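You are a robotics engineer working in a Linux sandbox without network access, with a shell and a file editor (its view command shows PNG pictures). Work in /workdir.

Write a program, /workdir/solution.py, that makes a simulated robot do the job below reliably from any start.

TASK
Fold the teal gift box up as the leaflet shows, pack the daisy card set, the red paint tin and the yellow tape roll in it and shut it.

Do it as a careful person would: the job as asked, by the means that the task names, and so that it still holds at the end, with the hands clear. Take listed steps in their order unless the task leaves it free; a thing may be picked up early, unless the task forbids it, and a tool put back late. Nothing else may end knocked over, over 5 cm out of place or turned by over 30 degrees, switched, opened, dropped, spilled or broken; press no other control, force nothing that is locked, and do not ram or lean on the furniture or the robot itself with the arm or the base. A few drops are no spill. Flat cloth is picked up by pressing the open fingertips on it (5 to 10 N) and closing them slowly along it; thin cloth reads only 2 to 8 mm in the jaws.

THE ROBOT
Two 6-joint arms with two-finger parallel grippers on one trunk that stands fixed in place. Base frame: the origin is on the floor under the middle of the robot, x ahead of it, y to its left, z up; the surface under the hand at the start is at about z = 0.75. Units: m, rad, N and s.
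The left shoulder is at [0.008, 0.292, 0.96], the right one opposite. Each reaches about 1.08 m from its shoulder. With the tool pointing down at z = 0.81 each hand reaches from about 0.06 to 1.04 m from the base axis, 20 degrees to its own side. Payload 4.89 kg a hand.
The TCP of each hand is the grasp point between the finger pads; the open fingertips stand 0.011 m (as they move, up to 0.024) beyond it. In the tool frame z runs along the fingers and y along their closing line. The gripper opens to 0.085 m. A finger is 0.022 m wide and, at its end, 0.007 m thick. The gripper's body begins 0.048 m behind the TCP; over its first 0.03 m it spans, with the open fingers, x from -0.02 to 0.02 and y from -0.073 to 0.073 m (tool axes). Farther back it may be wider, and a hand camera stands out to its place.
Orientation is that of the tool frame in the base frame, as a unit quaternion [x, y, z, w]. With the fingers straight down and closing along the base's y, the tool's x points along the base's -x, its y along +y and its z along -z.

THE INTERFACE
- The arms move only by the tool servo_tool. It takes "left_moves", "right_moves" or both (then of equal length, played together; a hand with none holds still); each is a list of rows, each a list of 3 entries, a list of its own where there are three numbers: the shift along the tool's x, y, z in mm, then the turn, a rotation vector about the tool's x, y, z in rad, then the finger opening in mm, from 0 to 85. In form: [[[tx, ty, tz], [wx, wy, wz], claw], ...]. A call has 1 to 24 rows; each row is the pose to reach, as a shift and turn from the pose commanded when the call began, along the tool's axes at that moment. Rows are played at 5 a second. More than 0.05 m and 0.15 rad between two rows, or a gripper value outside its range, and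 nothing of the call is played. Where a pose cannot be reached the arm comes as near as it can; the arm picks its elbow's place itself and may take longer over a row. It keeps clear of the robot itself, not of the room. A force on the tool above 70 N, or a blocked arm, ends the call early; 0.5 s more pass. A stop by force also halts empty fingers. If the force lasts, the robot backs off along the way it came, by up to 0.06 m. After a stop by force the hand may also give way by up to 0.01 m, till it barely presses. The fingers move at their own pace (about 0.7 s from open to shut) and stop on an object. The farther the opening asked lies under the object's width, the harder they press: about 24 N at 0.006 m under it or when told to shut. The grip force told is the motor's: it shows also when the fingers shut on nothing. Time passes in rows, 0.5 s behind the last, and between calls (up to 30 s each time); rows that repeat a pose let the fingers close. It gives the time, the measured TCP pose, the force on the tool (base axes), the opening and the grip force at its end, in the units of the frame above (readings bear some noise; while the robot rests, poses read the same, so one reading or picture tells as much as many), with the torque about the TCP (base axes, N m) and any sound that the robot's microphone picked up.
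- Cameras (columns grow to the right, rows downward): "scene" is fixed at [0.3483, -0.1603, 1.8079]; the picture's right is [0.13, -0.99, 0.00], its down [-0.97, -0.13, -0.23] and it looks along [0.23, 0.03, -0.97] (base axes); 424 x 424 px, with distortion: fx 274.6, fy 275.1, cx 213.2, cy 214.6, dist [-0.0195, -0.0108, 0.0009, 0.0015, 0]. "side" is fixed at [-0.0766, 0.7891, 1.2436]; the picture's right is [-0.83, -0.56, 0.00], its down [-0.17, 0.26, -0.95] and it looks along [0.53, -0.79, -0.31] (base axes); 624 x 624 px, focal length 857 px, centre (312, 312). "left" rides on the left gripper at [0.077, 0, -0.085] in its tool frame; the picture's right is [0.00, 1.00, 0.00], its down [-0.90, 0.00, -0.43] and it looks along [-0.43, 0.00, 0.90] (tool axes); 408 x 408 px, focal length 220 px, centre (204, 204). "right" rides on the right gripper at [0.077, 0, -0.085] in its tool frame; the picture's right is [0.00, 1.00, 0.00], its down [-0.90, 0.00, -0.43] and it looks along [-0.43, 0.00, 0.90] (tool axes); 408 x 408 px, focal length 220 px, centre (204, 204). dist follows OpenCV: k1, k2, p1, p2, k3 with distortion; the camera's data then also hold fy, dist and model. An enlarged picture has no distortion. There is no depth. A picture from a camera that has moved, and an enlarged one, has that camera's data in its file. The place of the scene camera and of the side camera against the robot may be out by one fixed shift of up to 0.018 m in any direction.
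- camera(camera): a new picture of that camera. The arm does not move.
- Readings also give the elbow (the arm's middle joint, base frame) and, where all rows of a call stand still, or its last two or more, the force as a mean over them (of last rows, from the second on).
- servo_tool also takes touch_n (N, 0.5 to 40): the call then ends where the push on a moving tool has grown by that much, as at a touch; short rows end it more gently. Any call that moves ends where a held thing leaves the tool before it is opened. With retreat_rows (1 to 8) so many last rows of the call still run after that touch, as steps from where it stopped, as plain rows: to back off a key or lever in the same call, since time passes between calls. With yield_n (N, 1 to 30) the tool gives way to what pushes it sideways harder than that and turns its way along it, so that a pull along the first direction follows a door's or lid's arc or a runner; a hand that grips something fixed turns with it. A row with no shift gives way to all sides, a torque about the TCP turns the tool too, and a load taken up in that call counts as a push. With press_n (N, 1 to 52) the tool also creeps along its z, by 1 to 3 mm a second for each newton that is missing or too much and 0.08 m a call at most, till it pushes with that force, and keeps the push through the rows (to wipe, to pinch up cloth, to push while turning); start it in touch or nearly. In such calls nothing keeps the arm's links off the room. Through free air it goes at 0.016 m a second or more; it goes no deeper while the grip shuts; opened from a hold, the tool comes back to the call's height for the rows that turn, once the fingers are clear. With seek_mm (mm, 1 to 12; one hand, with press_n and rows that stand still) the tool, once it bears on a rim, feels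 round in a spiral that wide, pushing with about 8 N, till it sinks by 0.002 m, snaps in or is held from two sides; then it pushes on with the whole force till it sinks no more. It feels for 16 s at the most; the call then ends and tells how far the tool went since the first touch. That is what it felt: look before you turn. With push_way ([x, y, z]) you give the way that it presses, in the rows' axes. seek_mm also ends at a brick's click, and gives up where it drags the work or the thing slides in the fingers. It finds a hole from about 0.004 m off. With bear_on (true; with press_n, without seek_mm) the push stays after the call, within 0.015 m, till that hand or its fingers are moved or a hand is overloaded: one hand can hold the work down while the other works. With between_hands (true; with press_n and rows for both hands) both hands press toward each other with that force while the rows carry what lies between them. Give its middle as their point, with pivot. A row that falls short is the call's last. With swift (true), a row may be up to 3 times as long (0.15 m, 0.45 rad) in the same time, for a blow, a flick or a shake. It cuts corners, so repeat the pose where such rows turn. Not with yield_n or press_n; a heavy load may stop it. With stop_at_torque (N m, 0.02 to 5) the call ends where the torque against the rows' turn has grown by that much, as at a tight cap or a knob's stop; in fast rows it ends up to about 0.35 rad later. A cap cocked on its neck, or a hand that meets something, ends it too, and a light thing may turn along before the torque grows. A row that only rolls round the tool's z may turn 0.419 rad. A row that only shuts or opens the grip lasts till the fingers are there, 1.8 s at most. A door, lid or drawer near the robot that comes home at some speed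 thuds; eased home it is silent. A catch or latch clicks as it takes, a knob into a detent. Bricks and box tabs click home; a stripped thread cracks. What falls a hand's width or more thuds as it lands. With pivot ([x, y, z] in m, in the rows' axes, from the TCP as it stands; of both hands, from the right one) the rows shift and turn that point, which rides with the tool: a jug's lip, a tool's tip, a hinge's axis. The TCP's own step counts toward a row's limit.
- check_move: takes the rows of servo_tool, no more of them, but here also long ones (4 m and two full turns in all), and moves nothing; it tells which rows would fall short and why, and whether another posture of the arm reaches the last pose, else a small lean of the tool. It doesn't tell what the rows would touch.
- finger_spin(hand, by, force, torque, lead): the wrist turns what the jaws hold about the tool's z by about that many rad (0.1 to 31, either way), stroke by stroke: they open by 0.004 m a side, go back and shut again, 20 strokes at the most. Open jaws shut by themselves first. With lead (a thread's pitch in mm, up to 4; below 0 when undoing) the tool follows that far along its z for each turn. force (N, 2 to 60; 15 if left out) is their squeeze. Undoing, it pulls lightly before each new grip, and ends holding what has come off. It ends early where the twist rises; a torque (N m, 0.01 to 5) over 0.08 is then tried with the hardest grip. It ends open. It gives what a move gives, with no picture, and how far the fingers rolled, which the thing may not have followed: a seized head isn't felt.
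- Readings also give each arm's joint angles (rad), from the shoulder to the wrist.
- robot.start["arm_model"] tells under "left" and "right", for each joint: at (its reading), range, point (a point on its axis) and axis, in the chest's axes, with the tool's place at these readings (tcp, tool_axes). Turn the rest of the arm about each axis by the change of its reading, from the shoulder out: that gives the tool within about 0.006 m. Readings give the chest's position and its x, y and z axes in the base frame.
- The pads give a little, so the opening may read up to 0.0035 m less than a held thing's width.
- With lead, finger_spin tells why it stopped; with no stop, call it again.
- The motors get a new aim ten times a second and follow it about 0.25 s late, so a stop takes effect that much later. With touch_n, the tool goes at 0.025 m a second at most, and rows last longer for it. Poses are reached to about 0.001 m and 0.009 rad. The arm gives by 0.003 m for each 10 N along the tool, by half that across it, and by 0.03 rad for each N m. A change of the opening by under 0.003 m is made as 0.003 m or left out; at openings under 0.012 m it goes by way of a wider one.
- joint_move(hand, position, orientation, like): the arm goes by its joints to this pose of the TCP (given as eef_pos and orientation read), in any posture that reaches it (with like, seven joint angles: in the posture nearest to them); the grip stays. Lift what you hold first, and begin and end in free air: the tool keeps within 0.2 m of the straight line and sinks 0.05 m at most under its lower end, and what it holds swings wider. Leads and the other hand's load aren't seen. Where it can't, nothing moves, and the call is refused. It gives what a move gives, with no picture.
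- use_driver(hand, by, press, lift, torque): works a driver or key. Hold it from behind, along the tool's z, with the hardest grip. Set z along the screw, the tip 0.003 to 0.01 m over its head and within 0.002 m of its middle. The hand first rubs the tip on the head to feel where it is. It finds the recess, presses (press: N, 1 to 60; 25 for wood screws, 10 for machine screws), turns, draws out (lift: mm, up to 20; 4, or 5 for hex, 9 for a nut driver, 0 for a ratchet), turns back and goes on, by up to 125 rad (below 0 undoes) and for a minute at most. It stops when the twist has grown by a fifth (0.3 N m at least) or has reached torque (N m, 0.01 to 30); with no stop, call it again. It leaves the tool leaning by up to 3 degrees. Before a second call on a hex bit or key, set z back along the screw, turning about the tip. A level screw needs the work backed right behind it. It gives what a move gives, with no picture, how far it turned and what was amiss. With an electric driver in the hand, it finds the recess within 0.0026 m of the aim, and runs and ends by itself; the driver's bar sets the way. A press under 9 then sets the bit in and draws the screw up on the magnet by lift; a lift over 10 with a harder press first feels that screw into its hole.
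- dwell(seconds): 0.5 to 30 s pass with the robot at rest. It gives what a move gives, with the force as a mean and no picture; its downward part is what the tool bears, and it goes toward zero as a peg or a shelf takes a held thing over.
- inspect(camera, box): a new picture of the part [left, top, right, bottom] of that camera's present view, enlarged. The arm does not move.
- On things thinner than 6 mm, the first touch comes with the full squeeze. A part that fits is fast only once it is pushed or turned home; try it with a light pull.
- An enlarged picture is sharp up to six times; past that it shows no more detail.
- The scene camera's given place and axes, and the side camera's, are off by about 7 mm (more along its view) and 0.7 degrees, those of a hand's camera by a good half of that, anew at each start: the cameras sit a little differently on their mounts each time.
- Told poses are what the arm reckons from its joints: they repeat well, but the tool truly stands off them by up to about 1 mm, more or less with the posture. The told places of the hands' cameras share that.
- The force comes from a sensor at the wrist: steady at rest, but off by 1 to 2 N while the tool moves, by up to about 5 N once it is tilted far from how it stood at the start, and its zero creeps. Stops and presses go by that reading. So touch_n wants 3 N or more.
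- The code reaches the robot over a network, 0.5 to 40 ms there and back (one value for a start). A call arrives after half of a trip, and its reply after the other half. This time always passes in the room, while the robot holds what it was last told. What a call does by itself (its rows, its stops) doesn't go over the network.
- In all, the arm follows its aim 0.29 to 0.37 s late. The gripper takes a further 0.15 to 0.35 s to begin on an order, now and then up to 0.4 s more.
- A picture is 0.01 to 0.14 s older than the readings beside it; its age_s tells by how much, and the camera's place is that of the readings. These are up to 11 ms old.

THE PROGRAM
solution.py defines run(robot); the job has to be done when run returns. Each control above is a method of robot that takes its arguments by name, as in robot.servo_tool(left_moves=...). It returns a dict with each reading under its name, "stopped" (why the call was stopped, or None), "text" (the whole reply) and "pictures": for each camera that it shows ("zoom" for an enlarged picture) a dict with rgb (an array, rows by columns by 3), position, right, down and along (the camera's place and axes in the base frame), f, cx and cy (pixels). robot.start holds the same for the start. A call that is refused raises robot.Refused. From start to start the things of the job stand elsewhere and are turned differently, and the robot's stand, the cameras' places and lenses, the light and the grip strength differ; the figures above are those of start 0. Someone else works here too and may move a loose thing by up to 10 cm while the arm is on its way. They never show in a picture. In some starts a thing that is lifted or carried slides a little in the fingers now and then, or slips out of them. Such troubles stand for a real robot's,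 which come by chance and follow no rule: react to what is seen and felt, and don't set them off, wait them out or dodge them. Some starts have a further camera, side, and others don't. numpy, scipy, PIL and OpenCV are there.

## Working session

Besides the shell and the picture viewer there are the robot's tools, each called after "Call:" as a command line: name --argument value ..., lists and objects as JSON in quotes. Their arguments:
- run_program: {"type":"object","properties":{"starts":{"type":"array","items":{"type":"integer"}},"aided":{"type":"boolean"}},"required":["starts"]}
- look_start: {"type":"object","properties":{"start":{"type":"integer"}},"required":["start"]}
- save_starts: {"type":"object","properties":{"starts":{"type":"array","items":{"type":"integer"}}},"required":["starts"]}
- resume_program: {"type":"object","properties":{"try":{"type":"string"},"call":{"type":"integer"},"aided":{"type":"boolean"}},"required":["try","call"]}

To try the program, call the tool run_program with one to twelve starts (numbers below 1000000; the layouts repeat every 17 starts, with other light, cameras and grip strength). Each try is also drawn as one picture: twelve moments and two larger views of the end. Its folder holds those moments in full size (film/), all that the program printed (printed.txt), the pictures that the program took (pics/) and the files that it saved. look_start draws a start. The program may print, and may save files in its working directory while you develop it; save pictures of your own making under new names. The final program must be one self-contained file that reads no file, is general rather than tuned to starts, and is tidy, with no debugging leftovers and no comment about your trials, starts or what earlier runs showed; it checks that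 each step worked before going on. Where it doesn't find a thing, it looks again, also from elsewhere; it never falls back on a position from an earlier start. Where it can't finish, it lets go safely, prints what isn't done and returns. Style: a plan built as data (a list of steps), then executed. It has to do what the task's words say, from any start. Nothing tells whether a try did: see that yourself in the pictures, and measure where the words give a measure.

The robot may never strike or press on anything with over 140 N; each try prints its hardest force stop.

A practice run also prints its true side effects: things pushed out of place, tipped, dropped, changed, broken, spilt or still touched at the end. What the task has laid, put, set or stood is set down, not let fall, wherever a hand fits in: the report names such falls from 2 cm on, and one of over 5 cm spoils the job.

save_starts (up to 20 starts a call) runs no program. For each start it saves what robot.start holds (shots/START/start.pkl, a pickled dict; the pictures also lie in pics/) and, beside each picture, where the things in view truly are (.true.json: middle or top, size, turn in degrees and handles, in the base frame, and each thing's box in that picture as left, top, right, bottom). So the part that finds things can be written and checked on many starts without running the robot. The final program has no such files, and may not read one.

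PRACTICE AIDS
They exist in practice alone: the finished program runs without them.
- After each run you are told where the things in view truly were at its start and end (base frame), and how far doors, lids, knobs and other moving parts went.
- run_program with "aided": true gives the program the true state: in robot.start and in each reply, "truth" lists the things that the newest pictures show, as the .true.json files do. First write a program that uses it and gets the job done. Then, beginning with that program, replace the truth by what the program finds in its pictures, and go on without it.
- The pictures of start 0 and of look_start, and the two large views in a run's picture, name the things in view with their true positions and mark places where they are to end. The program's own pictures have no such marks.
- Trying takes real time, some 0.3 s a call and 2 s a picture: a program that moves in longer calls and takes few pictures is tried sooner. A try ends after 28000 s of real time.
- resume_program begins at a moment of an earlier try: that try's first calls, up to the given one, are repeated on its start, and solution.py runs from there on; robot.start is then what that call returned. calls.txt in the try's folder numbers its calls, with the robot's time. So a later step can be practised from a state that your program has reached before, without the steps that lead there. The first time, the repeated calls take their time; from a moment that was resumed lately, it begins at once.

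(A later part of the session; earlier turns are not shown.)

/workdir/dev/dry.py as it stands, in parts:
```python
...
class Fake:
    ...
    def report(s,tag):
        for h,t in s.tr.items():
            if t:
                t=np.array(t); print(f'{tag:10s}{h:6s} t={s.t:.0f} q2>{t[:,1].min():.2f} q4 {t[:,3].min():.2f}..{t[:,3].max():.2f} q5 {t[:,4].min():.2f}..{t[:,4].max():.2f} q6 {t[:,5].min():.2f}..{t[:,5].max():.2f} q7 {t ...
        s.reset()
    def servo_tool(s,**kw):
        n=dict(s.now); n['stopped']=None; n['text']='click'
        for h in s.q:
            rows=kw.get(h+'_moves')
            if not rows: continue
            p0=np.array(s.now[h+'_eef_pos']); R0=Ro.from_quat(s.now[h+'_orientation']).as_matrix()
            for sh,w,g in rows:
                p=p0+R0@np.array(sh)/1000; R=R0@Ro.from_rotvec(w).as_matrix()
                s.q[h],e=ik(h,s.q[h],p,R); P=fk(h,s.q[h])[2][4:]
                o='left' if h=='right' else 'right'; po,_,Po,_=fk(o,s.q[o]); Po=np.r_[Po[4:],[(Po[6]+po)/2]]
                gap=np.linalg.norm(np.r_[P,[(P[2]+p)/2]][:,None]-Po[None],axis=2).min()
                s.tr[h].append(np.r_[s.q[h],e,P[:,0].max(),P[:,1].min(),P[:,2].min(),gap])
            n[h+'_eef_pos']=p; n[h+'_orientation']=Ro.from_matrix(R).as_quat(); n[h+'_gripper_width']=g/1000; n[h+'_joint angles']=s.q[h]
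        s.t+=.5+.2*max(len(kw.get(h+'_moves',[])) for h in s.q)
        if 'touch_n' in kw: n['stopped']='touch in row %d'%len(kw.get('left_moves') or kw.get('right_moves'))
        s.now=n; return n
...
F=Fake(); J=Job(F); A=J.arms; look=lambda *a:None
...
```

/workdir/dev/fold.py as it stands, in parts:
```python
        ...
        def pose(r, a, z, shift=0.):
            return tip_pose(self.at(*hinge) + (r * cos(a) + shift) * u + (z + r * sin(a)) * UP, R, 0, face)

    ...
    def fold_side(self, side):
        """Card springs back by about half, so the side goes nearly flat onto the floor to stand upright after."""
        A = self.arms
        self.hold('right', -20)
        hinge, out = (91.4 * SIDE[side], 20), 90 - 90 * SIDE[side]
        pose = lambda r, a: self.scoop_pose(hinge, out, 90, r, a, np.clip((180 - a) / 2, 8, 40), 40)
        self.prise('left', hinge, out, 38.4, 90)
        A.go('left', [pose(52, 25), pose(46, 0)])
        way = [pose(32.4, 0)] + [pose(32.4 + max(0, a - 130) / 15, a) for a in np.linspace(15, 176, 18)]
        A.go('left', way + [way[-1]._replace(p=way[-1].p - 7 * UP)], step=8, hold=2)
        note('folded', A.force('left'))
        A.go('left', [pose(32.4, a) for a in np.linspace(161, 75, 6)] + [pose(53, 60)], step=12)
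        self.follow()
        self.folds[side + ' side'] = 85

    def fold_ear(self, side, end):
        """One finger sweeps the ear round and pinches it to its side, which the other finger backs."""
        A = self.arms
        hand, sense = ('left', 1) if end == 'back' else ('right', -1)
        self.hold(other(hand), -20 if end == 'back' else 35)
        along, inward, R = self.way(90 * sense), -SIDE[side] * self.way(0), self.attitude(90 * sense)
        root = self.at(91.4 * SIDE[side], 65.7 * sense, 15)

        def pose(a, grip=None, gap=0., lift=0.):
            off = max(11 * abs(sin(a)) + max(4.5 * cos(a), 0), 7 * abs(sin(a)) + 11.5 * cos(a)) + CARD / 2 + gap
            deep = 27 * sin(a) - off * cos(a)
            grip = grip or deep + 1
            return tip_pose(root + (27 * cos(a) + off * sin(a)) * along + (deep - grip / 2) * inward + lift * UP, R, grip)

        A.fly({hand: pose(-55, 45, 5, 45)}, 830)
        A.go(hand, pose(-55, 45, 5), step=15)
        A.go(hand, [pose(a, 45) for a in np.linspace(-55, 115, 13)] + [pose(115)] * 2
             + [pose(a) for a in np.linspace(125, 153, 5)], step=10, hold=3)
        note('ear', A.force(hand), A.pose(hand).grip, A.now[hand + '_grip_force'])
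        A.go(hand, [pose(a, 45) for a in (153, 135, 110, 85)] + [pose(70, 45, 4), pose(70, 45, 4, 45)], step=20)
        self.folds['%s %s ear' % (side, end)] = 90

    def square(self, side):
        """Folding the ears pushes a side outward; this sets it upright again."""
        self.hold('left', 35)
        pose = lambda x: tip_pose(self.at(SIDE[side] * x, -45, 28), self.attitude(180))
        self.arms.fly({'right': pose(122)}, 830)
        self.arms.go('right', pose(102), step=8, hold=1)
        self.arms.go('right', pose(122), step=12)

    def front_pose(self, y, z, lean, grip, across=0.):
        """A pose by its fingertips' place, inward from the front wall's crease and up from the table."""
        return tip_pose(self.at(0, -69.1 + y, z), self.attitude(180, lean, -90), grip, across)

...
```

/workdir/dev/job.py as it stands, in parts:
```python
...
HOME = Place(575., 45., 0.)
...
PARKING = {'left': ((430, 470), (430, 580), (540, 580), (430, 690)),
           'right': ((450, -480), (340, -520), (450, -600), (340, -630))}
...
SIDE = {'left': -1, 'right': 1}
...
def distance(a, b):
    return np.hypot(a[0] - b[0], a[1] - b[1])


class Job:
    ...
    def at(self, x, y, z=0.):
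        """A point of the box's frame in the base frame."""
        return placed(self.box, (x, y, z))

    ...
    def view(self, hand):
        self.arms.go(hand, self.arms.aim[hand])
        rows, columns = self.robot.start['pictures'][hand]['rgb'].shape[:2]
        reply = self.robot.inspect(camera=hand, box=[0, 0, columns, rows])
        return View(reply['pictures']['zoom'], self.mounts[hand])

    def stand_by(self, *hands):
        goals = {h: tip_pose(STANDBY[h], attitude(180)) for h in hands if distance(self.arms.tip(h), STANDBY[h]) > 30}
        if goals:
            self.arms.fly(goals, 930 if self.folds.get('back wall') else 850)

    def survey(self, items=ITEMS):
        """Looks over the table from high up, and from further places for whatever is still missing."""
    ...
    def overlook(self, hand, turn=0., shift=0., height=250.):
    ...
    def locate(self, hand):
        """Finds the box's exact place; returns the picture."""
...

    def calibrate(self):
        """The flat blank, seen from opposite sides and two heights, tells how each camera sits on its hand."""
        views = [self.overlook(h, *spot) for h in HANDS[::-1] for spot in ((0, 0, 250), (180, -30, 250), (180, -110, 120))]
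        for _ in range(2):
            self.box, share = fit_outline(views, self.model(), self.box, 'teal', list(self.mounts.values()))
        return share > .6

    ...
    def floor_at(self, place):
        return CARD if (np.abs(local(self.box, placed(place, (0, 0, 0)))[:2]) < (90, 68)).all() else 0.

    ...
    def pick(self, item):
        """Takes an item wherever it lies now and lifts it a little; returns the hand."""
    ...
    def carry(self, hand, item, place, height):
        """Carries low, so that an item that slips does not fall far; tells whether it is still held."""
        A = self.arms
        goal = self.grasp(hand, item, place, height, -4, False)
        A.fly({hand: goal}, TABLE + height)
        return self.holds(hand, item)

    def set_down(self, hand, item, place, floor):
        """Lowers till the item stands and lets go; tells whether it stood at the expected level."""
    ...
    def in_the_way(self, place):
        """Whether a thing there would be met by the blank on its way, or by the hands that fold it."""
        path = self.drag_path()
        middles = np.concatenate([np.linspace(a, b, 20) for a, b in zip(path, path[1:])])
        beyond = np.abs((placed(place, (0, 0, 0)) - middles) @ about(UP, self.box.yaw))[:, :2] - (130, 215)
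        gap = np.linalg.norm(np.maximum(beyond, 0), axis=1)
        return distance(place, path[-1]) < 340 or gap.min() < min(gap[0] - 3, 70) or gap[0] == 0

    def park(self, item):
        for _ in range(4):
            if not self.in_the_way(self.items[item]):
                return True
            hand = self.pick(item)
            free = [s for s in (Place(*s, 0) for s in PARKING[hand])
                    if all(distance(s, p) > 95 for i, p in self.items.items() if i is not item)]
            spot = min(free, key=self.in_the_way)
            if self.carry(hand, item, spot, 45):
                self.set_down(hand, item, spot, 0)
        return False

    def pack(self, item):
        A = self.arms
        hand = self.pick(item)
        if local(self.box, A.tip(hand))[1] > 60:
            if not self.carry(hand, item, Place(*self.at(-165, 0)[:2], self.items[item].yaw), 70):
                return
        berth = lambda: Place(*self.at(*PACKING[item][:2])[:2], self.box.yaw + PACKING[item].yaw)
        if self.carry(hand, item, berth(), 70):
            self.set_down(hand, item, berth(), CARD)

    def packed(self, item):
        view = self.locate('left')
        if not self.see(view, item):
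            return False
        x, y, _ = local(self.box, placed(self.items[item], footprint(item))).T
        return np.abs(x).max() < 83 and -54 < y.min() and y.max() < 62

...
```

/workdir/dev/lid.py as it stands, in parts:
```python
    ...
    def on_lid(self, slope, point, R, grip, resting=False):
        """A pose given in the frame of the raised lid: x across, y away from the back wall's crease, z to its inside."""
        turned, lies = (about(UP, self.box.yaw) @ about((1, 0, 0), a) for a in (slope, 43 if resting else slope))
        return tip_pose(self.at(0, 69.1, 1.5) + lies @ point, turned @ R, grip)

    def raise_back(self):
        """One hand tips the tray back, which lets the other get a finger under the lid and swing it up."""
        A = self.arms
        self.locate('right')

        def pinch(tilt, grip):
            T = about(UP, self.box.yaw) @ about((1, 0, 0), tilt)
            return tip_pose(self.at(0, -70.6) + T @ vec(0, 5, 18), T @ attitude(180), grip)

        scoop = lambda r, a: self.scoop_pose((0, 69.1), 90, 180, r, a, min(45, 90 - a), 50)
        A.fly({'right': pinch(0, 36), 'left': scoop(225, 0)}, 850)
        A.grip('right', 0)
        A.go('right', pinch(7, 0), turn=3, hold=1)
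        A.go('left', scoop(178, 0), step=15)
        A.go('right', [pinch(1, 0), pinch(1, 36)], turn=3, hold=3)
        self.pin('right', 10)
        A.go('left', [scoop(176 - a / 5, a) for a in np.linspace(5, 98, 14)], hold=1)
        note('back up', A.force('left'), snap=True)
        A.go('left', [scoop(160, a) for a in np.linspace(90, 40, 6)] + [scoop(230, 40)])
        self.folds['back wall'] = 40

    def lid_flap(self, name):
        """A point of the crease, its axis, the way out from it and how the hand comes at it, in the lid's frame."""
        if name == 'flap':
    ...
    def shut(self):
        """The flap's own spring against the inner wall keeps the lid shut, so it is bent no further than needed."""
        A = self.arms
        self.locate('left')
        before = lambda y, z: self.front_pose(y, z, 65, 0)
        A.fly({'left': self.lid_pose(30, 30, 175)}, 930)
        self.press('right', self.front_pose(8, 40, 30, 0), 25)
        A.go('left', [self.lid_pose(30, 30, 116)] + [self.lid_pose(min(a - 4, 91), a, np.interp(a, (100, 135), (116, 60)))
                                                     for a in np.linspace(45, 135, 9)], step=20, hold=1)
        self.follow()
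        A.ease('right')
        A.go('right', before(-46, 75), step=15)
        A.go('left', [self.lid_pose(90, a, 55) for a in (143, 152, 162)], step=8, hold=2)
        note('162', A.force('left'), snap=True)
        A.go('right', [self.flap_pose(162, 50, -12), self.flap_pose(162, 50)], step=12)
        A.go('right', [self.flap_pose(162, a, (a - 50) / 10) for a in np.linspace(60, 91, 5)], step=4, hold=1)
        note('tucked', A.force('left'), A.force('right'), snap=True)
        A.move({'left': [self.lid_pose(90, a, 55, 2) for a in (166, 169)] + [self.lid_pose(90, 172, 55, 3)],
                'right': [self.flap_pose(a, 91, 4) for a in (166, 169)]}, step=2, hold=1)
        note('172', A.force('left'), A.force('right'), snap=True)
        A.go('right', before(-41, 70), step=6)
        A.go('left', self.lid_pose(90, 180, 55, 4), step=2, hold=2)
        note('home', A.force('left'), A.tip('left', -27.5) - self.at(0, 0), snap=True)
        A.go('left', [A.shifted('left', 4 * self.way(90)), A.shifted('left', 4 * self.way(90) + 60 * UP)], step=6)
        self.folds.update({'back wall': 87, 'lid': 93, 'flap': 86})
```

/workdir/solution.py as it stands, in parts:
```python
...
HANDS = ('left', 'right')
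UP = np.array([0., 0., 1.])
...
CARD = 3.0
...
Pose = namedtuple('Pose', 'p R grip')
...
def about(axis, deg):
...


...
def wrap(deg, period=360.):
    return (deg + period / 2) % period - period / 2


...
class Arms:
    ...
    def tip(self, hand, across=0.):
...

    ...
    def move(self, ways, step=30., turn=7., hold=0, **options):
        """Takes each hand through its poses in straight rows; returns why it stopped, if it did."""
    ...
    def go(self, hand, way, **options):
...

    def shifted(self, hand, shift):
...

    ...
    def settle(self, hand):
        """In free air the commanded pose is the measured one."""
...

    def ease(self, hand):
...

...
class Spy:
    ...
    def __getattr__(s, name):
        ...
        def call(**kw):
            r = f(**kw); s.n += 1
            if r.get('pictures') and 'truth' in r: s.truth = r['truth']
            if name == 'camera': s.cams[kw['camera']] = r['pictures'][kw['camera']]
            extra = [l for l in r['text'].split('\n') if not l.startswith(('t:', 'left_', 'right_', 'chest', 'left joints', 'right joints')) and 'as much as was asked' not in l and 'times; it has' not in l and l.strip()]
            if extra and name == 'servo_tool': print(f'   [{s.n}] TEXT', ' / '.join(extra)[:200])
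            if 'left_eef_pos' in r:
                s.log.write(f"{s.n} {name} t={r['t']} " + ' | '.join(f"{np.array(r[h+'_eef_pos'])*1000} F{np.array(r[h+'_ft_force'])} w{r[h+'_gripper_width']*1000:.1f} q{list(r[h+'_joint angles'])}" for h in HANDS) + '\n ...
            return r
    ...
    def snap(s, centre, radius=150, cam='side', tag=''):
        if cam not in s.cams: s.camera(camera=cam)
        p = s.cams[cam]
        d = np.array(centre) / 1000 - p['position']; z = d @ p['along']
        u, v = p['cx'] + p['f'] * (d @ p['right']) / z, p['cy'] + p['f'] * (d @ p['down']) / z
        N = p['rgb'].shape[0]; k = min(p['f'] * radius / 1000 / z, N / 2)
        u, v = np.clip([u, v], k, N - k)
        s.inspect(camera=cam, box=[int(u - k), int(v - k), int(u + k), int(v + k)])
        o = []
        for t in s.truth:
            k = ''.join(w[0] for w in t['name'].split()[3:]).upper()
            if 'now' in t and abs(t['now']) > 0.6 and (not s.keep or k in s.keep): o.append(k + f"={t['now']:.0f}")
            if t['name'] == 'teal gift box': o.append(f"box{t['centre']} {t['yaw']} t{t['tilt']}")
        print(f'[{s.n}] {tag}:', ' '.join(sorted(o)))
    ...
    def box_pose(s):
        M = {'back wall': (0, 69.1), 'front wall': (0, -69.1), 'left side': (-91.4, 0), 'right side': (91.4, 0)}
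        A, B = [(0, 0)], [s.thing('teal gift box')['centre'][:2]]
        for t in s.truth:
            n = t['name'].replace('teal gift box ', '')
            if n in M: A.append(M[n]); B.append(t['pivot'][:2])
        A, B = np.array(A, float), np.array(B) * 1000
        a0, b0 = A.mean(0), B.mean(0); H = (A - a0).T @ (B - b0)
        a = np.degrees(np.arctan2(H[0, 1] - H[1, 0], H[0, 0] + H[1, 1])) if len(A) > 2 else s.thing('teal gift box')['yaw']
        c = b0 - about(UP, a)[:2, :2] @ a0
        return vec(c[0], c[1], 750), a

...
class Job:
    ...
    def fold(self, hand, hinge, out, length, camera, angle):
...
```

```bash
cd /workdir && python3 - <<'EOF'
s=open('dev/job.py').read()
s=s.replace("return CARD if (np.abs(","return CARD if self.folds and (np.abs(")
i=s.index('    def park'); j=s.index('    def pack(')
s=s[:i]+'''    def park(self, item):
        hand = self.pick(item)
        free = [s for s in (Place(*s, 0) for s in PARKING[hand])
                if all(distance(s, p) > 95 for i, p in self.items.items() if i is not item)]
        spot = min(free, key=self.in_the_way)
        if self.carry(hand, item, spot, 45):
            self.set_down(hand, item, spot, 0)

    def clear(self):
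        """Puts aside whatever is in the way, till a fresh look finds nothing there."""
        for _ in range(4):
            self.survey()
            hindering = [item for item in ITEMS if self.in_the_way(self.items[item])]
            if not hindering:
                return True
            for item in hindering:
                self.park(item)
        return False

'''+s[j:]
s=s.replace("""self.items[item].yaw), 70):
                return
""","""self.items[item].yaw), 70):
                return False
""")
s=s.replace("""            self.set_down(hand, item, berth(), CARD)
""","""            self.set_down(hand, item, berth(), CARD)
        return self.packed(item)
""")
open('dev/job.py','w').write(s)
s=open('dev/fold.py').read()
s=s.replace("        self.folds[side + ' side'] = 85\n","        self.folds[side + ' side'] = 85\n        self.locate('left')\n        return True\n")
s=s.replace("(side, end)] = 90\n","(side, end)] = 90\n        self.locate(hand)\n        return True\n")
s=s.replace("        self.arms.go('right', pose(122), step=12)\n","        self.arms.go('right', pose(122), step=12)\n        return True\n")
open('dev/fold.py','w').write(s)
s=open('dev/lid.py').read()
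s=s.replace("        self.folds['back wall'] = 40\n","        self.folds['back wall'] = 40\n        self.locate('left')\n        return True\n")
s=s.replace("'flap': 86})\n","'flap': 86})\n        self.locate('left')\n        return True\n")
open('dev/lid.py','w').write(s)
EOF
cat > dev/main.py <<'EOF'

    def back_off(self):
        """Opens both hands and takes them straight up."""
        A = self.arms
        for hand in sorted(HANDS, key=lambda h: h in A.bearing):
            A.ease(hand)
            A.settle(hand)
            A.move({hand: A.aim[hand]._replace(grip=min(85, A.pose(hand).grip + 14))}, hold=4)
            A.move({hand: A.shifted(hand, max(0, TABLE + 120 - A.tip(hand)[2]) * UP)}, step=12)


# ---------------------------------------------------------------- the plan

Step = namedtuple('Step', 'what skill args')
PLAN = [
    Step('clear the way for the blank', Job.clear, ()),
    Step('bring the blank in front of the robot', Job.bring, ()),
    Step('clear the room around the blank', Job.clear, ()),
    Step('line up the hand cameras', Job.calibrate, ()),
    *[Step('fold up the %s side' % side, Job.fold_side, (side,)) for side in SIDE],
    *[Step('fold in the %s %s ear' % (side, end), Job.fold_ear, (side, end)) for end in ('back', 'front') for side in SIDE],
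    *[Step('set the %s side upright' % side, Job.square, (side,)) for side in SIDE],
    Step('raise the front wall', Job.raise_front, ()),
    Step('roll the inner wall over till its tabs click', Job.roll_front, ()),
    Step('raise the back wall', Job.raise_back, ()),
    Step('bend the left wing', Job.bend, ('left wing', 120)),
    Step('fold in the left wing', Job.squeeze, ('left wing',)),
    Step('bend the right wing', Job.bend, ('right wing', 120)),
    Step('fold in the right wing', Job.squeeze, ('right wing',)),
    Step('fold in the flap', Job.bend, ('flap', 97)),
    *[Step('pack the ' + item.name, Job.pack, (item,)) for item in ITEMS],
    Step('shut the lid', Job.shut, ()),
]


def perform(job, step, tries=3):
    """Does a step, again if its own check fails; returns what was amiss, or None."""
    amiss = None
    for _ in range(tries):
        try:
            if step.skill(job, *step.args):
                return None
            amiss = 'its check failed'
        except (Trouble, job.robot.Refused) as trouble:
            amiss = str(trouble)
            job.back_off()
        note('amiss', amiss)
    return amiss


def run(robot):
    job = Job(robot)
    for number, step in enumerate(PLAN):
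        amiss = perform(job, step)
        if amiss:
            job.back_off()
            print('Not done: %s (%s).' % (', '.join(s.what for s in PLAN[number:]), amiss))
            break
    job.stand_by(*HANDS)
EOF
cat > dev/spy.py <<'EOF'

# ======== development only
import pickle, base64, traceback
np.set_printoptions(precision=1, suppress=True, linewidth=200)
class Spy:
    def __init__(s, robot):
        s.r = robot; s.start = dict(robot.start); s.Refused = robot.Refused; s.n = CALL0; s.truth = robot.start.get('truth', []); s.views = []; s.t = 0
        s.cams = {c: p for c, p in s.start.get('pictures', {}).items() if c in ('side', 'scene')}
        s.start['pictures'] = {h: {'rgb': np.zeros((408, 408, 3))} for h in HANDS}
        s.log = open('log.txt', 'w'); s.out = open('notes.txt', 'w'); s.job = None
    def say(s, *a):
        s.out.write(f'[{s.n} {s.t:.0f}s] ' + ' '.join(f'{x:.1f}' if isinstance(x, (float, np.floating)) else str(np.array(x)) if isinstance(x, Place) else str(x) for x in a) + '\n'); s.out.flush()
    def __getattr__(s, name):
        f = getattr(s.r, name)
        def call(**kw):
            r = f(**kw); s.n += 1; s.t = r.get('t', s.t)
            if r.get('pictures') and 'truth' in r: s.truth = r['truth']
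            if name == 'inspect' and kw['camera'] in HANDS:
                J = s.job; s.views.append(dict(n=s.n, cam=kw['camera'], pic=r['pictures']['zoom'], truth=r.get('truth'), folds=dict(J.folds), box=J.box and tuple(J.box), mount=J.mounts[kw['camera']].copy()))
            extra = [l for l in r['text'].split('\n') if not l.startswith(('t:', 'left_', 'right_', 'chest', 'left joints', 'right joints', 'head')) and 'as much as was asked' not in l and 'times; it has' not in l and l.strip()]
            if extra and name == 'servo_tool' and not ('touch_n' in kw and 'touch' in extra[0] and len(extra) == 1): s.say('   TEXT', ' / '.join(extra)[:160])
            if 'left_eef_pos' in r:
                s.log.write(f"{s.n} {name} t={r['t']} " + ' | '.join(f"{np.array(r[h+'_eef_pos'])*1000} F{np.array(r[h+'_ft_force'])} w{r[h+'_gripper_width']*1000:.1f} q{list(r[h+'_joint angles'])}" for h in HANDS) + '\n'); s.log.flush()
            return r
        return call
    def snap(s, radius=170):
        if not s.cams:
            for c in ('side', 'scene'):
                try: s.cams[c] = s.camera(camera=c)['pictures'][c]; break
                except s.Refused: pass
        cam = 'side' if 'side' in s.cams else 'scene'; p = s.cams[cam]
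        d = s.job.at(0, 30, 40) / 1000 - p['position']; z = d @ p['along']
        u, v = p['cx'] + p['f'] * (d @ p['right']) / z, p['cy'] + p['f'] * (d @ p['down']) / z
        N = p['rgb'].shape[0]; k = min(p['f'] * radius / 1000 / z, N / 2)
        u, v = np.clip([u, v], k, N - k)
        s.inspect(camera=cam, box=[int(u - k), int(v - k), int(u + k), int(v + k)])
        return s.state()
    def state(s):
        o = []
        for t in s.truth:
            k = ''.join(w[0] for w in t['name'].split()[3:]).upper()
            if 'now' in t and abs(t['now']) > 1.5: o.append(k + f"={t['now']:.0f}")
        return ' '.join(sorted(o)) + ' ' + s.error()
    def error(s):
        p = true_place(s.truth)
        return '' if p is None or not s.job.box else 'err%s' % np.r_[np.array(s.job.box[:2]) - p[:2], wrap(s.job.box[2] - p[2])]
def true_place(truth):
    M = {'back wall': (0, 69.1), 'front wall': (0, -69.1), 'left side': (-91.4, 0), 'right side': (91.4, 0)}
    box = [t for t in truth or [] if t['name'] == 'teal gift box']
    if not box: return None
    A, B = [(0, 0)], [box[0]['centre'][:2]]
    for t in truth:
        n = t['name'].replace('teal gift box ', '')
        if n in M: A.append(M[n]); B.append(t['pivot'][:2])
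    A, B = np.array(A, float), np.array(B) * 1000
    a0, b0 = A.mean(0), B.mean(0); H = (A - a0).T @ (B - b0)
    a = np.degrees(np.arctan2(H[0, 1] - H[1, 0], H[0, 0] + H[1, 1])) if len(A) > 2 else box[0]['yaw']
    return np.r_[b0 - about(UP, a)[:2, :2] @ a0, a]
def note(*a, snap=False):
    SPY.say('  ', *a, SPY.snap() if snap and SNAPS else '')
def wrapped(name, after):
    f = getattr(Job, name)
    def g(self, *a, **k):
        r = f(self, *a, **k); after(self, r, *a); return r
    setattr(Job, name, g)
wrapped('locate', lambda J, r, *a: note('located', J.box, SPY.state()))
def seen(J, r, view, item):
    t = [t for t in SPY.truth if t['name'] == item.name]
    note('see', item.tint, r, J.items[item], 'err%s' % np.r_[np.array(J.items[item][:2]) - np.array(t[0]['centre'][:2]) * 1000, wrap(J.items[item][2] - t[0]['yaw'], 180)] if t else '')
wrapped('see', seen)
wrapped('calibrate', lambda J, r: note('mounts', *[m / MOUNT_PLAY for m in J.mounts.values()], SPY.error()))
def run(robot):
    global SPY
    SPY = spy = Spy(robot); J = spy.job = Job(spy); A = J.arms; states = {}; first = 0
    if STATE:
        first, box, J.folds, items, J.mounts, A.bearing, J.anchor, aim = pickle.loads(base64.b64decode(STATE))
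        J.box = Place(*box); J.items = {i: Place(*items[i.name]) for i in ITEMS}; A.aim = {h: Pose(*aim[h]) for h in HANDS}
    try:
        for number, step in list(enumerate(PLAN))[first:LAST]:
            if J.box: states[number] = (spy.n, base64.b64encode(pickle.dumps((number, tuple(J.box), J.folds, {i.name: tuple(p) for i, p in J.items.items()}, J.mounts, A.bearing, J.anchor, {h: tuple(A.aim[h]) for h in HANDS}))).decode())
            spy.say('STEP', number, step.what)
            amiss = perform(J, step, TRIES)
            if amiss:
                note('failed', snap=True); print('FAILED', number, step.what, amiss[:150]); break
        else:
            if LAST is None or LAST >= len(PLAN): J.stand_by(*HANDS); note('end', snap=True)
            else: states[LAST] = (spy.n, base64.b64encode(pickle.dumps((LAST, tuple(J.box), J.folds, {i.name: tuple(p) for i, p in J.items.items()}, J.mounts, A.bearing, J.anchor, {h: tuple(A.aim[h]) for h in HANDS}))).decode())
    except Exception:
        print(traceback.format_exc()[-700:])
    pickle.dump(states, open('states.pkl', 'wb')); pickle.dump(spy.views, open('views.pkl', 'wb'))
EOF
cat > dev/build.py <<'EOF'
# usage: build.py [last=N] [tries=N] [snaps=0/1] [from=RUN:STEP]
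import sys,pickle
o=dict(a.split('=') for a in sys.argv[1:]); state,call='',0
if 'from' in o:
    r,k=o['from'].split(':'); call,state=pickle.load(open(f'/workdir/runs/{r}/states.pkl','rb'))[int(k)]; print('resume',r,'call',call)
s=''.join(open(f'/workdir/dev/{f}.py').read() for f in 'core eyes job fold lid main'.split())
s+=f"\nLAST={o.get('last')}; TRIES={o.get('tries',1)}; SNAPS={o.get('snaps',1)}; CALL0={call}; STATE={state!r}\n"+open('/workdir/dev/spy.py').read()
compile(s,'solution.py','exec'); open('/workdir/solution.py','w').write(s)
EOF
python3 dev/build.py last=4
cat > dev/dry2.py <<'EOF'
import sys
sys.argv=[0,'pass']; exec(open('/workdir/dev/dry.py').read().replace("n['text']='click'","n['text']='click'; n['left_grip_force']=n['right_grip_force']=20"))
note=lambda *a,**k:None
J.box=HOME; J.items={CARDS:Place(430,470,0),TIN:Place(430,580,0),TAPE:Place(630,-430,0)}
Job.view=lambda s,h:None; Job.locate=lambda s,h:s.overlook(h); Job.see=lambda *a:True; Job.holds=lambda *a:True; Job.packed=lambda s,i:s.overlook('left'); fit_outline=lambda v,f,p,*a:(p,1)
for st in PLAN[3:]:
    st.skill(J,*st.args); F.report(st.what[-22:].rjust(22)+' ')
EOF
python3 dev/dry2.py
```

```text
ne up the hand cameras left   t=30 q2>-0.10 q4 1.42..2.06 q5 1.73..2.20 q6 1.57..1.57 q7 -1.36..2.05 err 0.000 wrist x<0.58 y>0.00 z>1.01 gap 0.42
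ne up the hand cameras right  t=30 q2>-0.24 q4 1.05..2.08 q5 1.71..2.11 q6 1.57..1.57 q7 -1.13..2.22 err 0.000 wrist x<0.58 y>-0.53 z>1.01 gap 0.29
 fold up the left side left   t=118 q2>-0.10 q4 1.71..2.36 q5 1.92..3.56 q6 1.57..1.99 q7 -1.36..1.94 err 0.000 wrist x<0.58 y>0.06 z>0.89 gap 0.10
 fold up the left side right  t=118 q2>-0.24 q4 1.49..2.08 q5 1.85..2.73 q6 1.08..1.57 q7 -1.20..-0.29 err 0.000 wrist x<0.58 y>-0.49 z>0.89 gap 0.46
fold up the right side left   t=189 q2>0.21 q4 0.14..1.71 q5 0.66..2.23 q6 1.39..1.57 q7 -1.37..-1.23 err 0.000 wrist x<0.83 y>0.06 z>0.89 gap 0.10
d in the left back ear left   t=201 q2>0.09 q4 1.71..2.22 q5 1.92..2.57 q6 1.57..1.57 q7 -1.36..-1.15 err 0.000 wrist x<0.57 y>0.09 z>0.93 gap 0.14
 in the right back ear left   t=214 q2>0.21 q4 1.37..1.71 q5 1.92..2.30 q6 1.57..1.57 q7 -1.36..-1.26 err 0.000 wrist x<0.72 y>0.09 z>0.93 gap 0.14
 in the left front ear left   t=241 q2>0.21 q4 1.71..2.01 q5 1.92..2.69 q6 1.05..1.57 q7 -1.41..-1.36 err 0.000 wrist x<0.57 y>0.16 z>0.89 gap 0.15
 in the left front ear right  t=241 q2>0.22 q4 1.49..2.05 q5 1.86..2.71 q6 1.08..1.57 q7 -1.20..-0.99 err 0.000 wrist x<0.58 y>-0.26 z>0.90 gap 0.15
in the right front ear right  t=253 q2>0.38 q4 1.20..1.49 q5 1.86..2.23 q6 1.57..1.57 q7 -1.23..-1.13 err 0.000 wrist x<0.72 y>-0.21 z>0.93 gap 0.15
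 the left side upright right  t=259 q2>0.36 q4 1.49..1.93 q5 1.86..2.41 q6 1.57..1.57 q7 -1.13..0.58 err 0.000 wrist x<0.58 y>-0.19 z>0.94 gap 0.17
the right side upright right  t=264 q2>0.39 q4 1.24..1.91 q5 2.01..2.35 q6 1.57..1.57 q7 0.41..0.58 err 0.000 wrist x<0.70 y>-0.16 z>0.94 gap 0.16
  raise the front wall right  t=338 q2>0.43 q4 1.24..2.08 q5 2.01..2.75 q6 0.79..1.57 q7 -0.00..0.41 err 0.000 wrist x<0.70 y>-0.41 z>0.89 gap 0.16
er till its tabs click left   t=366 q2>0.43 q4 1.08..2.01 q5 1.58..2.67 q6 1.05..1.27 q7 -1.41..-1.27 err 0.000 wrist x<0.71 y>0.01 z>0.90 gap 0.09
er till its tabs click right  t=366 q2>0.38 q4 1.66..2.04 q5 2.21..2.66 q6 1.01..1.57 q7 0.08..0.45 err 0.000 wrist x<0.57 y>-0.38 z>0.93 gap 0.11
   raise the back wall left   t=404 q2>-0.10 q4 1.08..2.11 q5 1.58..2.30 q6 0.81..1.70 q7 -1.31..0.44 err 0.000 wrist x<0.71 y>0.01 z>0.89 gap 0.11
   raise the back wall right  t=404 q2>0.34 q4 1.53..1.81 q5 1.88..2.73 q6 1.09..1.57 q7 -1.17..0.45 err 0.000 wrist x<0.58 y>-0.23 z>0.89 gap 0.33
    bend the left wing left   t=421 q2>-0.36 q4 1.68..2.72 q5 1.91..3.03 q6 1.06..1.57 q7 -1.31..2.19 err 0.000 wrist x<0.57 y>0.14 z>0.98 gap 0.23
 fold in the left wing left   t=437 q2>-0.26 q4 2.19..2.60 q5 2.23..2.88 q6 0.90..1.45 q7 -1.27..1.43 err 0.000 wrist x<0.46 y>0.16 z>0.97 gap 0.25
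   bend the right wing left   t=453 q2>-0.24 q4 1.10..2.57 q5 1.39..2.63 q6 0.93..1.44 q7 -1.90..-0.20 err 0.000 wrist x<0.78 y>0.16 z>0.98 gap 0.23
fold in the right wing left   t=469 q2>0.54 q4 1.29..1.64 q5 1.64..1.92 q6 0.94..1.37 q7 -0.98..0.89 err 0.000 wrist x<0.74 y>0.16 z>0.97 gap 0.25
      fold in the flap left   t=485 q2>0.15 q4 1.36..2.05 q5 1.59..2.23 q6 1.01..2.24 q7 -0.26..0.58 err 0.000 wrist x<0.74 y>0.10 z>0.97 gap 0.18Traceback (most recent call last):
  File "/workdir/dev/dry2.py", line 7, in <module>
    st.skill(J,*st.args); F.report(st.what[-22:].rjust(22)+' ')
    ~~~~~~~~^^^^^^^^^^^^
  File "<string>", line 591, in pack
  File "<string>", line 534, in pick
Trouble: the daisy card set could not be picked up
```

```bash
cd /workdir; ls; ls dev; wc -l dev/*.py solution.py
```

```text
__pycache__
dev
pics
runs
shots
solution.py
start0
build.py
core.py
dbg.py
dry.py
dry2.py
e1.py
e10.py
e11.py
e12.py
e13.py
e14.py
e15.py
e16.py
e17.py
e18.py
e19.py
e2.py
e20.py
e21.py
e22.py
e23.py
e24.py
e25.py
e26.py
e27.py
e3.py
e4.py
e5.py
e6.py
e7.py
e8.py
e9.py
est.pkl
eyes.py
fold.py
geo.py
job.py
lay.py
lib.py
lid.py
main.py
mk.sh
mont.py
rect.py
spy.py
t1.py
t2.py
     8 dev/build.py
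   176 dev/core.py
    47 dev/dbg.py
    46 dev/dry.py
     7 dev/dry2.py
    30 dev/e1.py
     9 dev/e10.py
    12 dev/e11.py
    14 dev/e12.py
    24 dev/e13.py
     6 dev/e14.py
    14 dev/e15.py
    13 dev/e16.py
    15 dev/e17.py
    24 dev/e18.py
    10 dev/e19.py
    26 dev/e2.py
     9 dev/e20.py
    16 dev/e21.py
    18 dev/e22.py
    10 dev/e23.py
     9 dev/e24.py
    18 dev/e25.py
    10 dev/e26.py
    18 dev/e27.py
    29 dev/e3.py
    25 dev/e4.py
    38 dev/e5.py
    37 dev/e6.py
    38 dev/e7.py
    15 dev/e8.py
    28 dev/e9.py
   209 dev/eyes.py
   174 dev/fold.py
    31 dev/geo.py
   273 dev/job.py
    23 dev/lay.py
    98 dev/lib.py
   126 dev/lid.py
    59 dev/main.py
    11 dev/mont.py
    21 dev/rect.py
    90 dev/spy.py
    16 dev/t1.py
    25 dev/t2.py
  1109 solution.py
  3064 total
```

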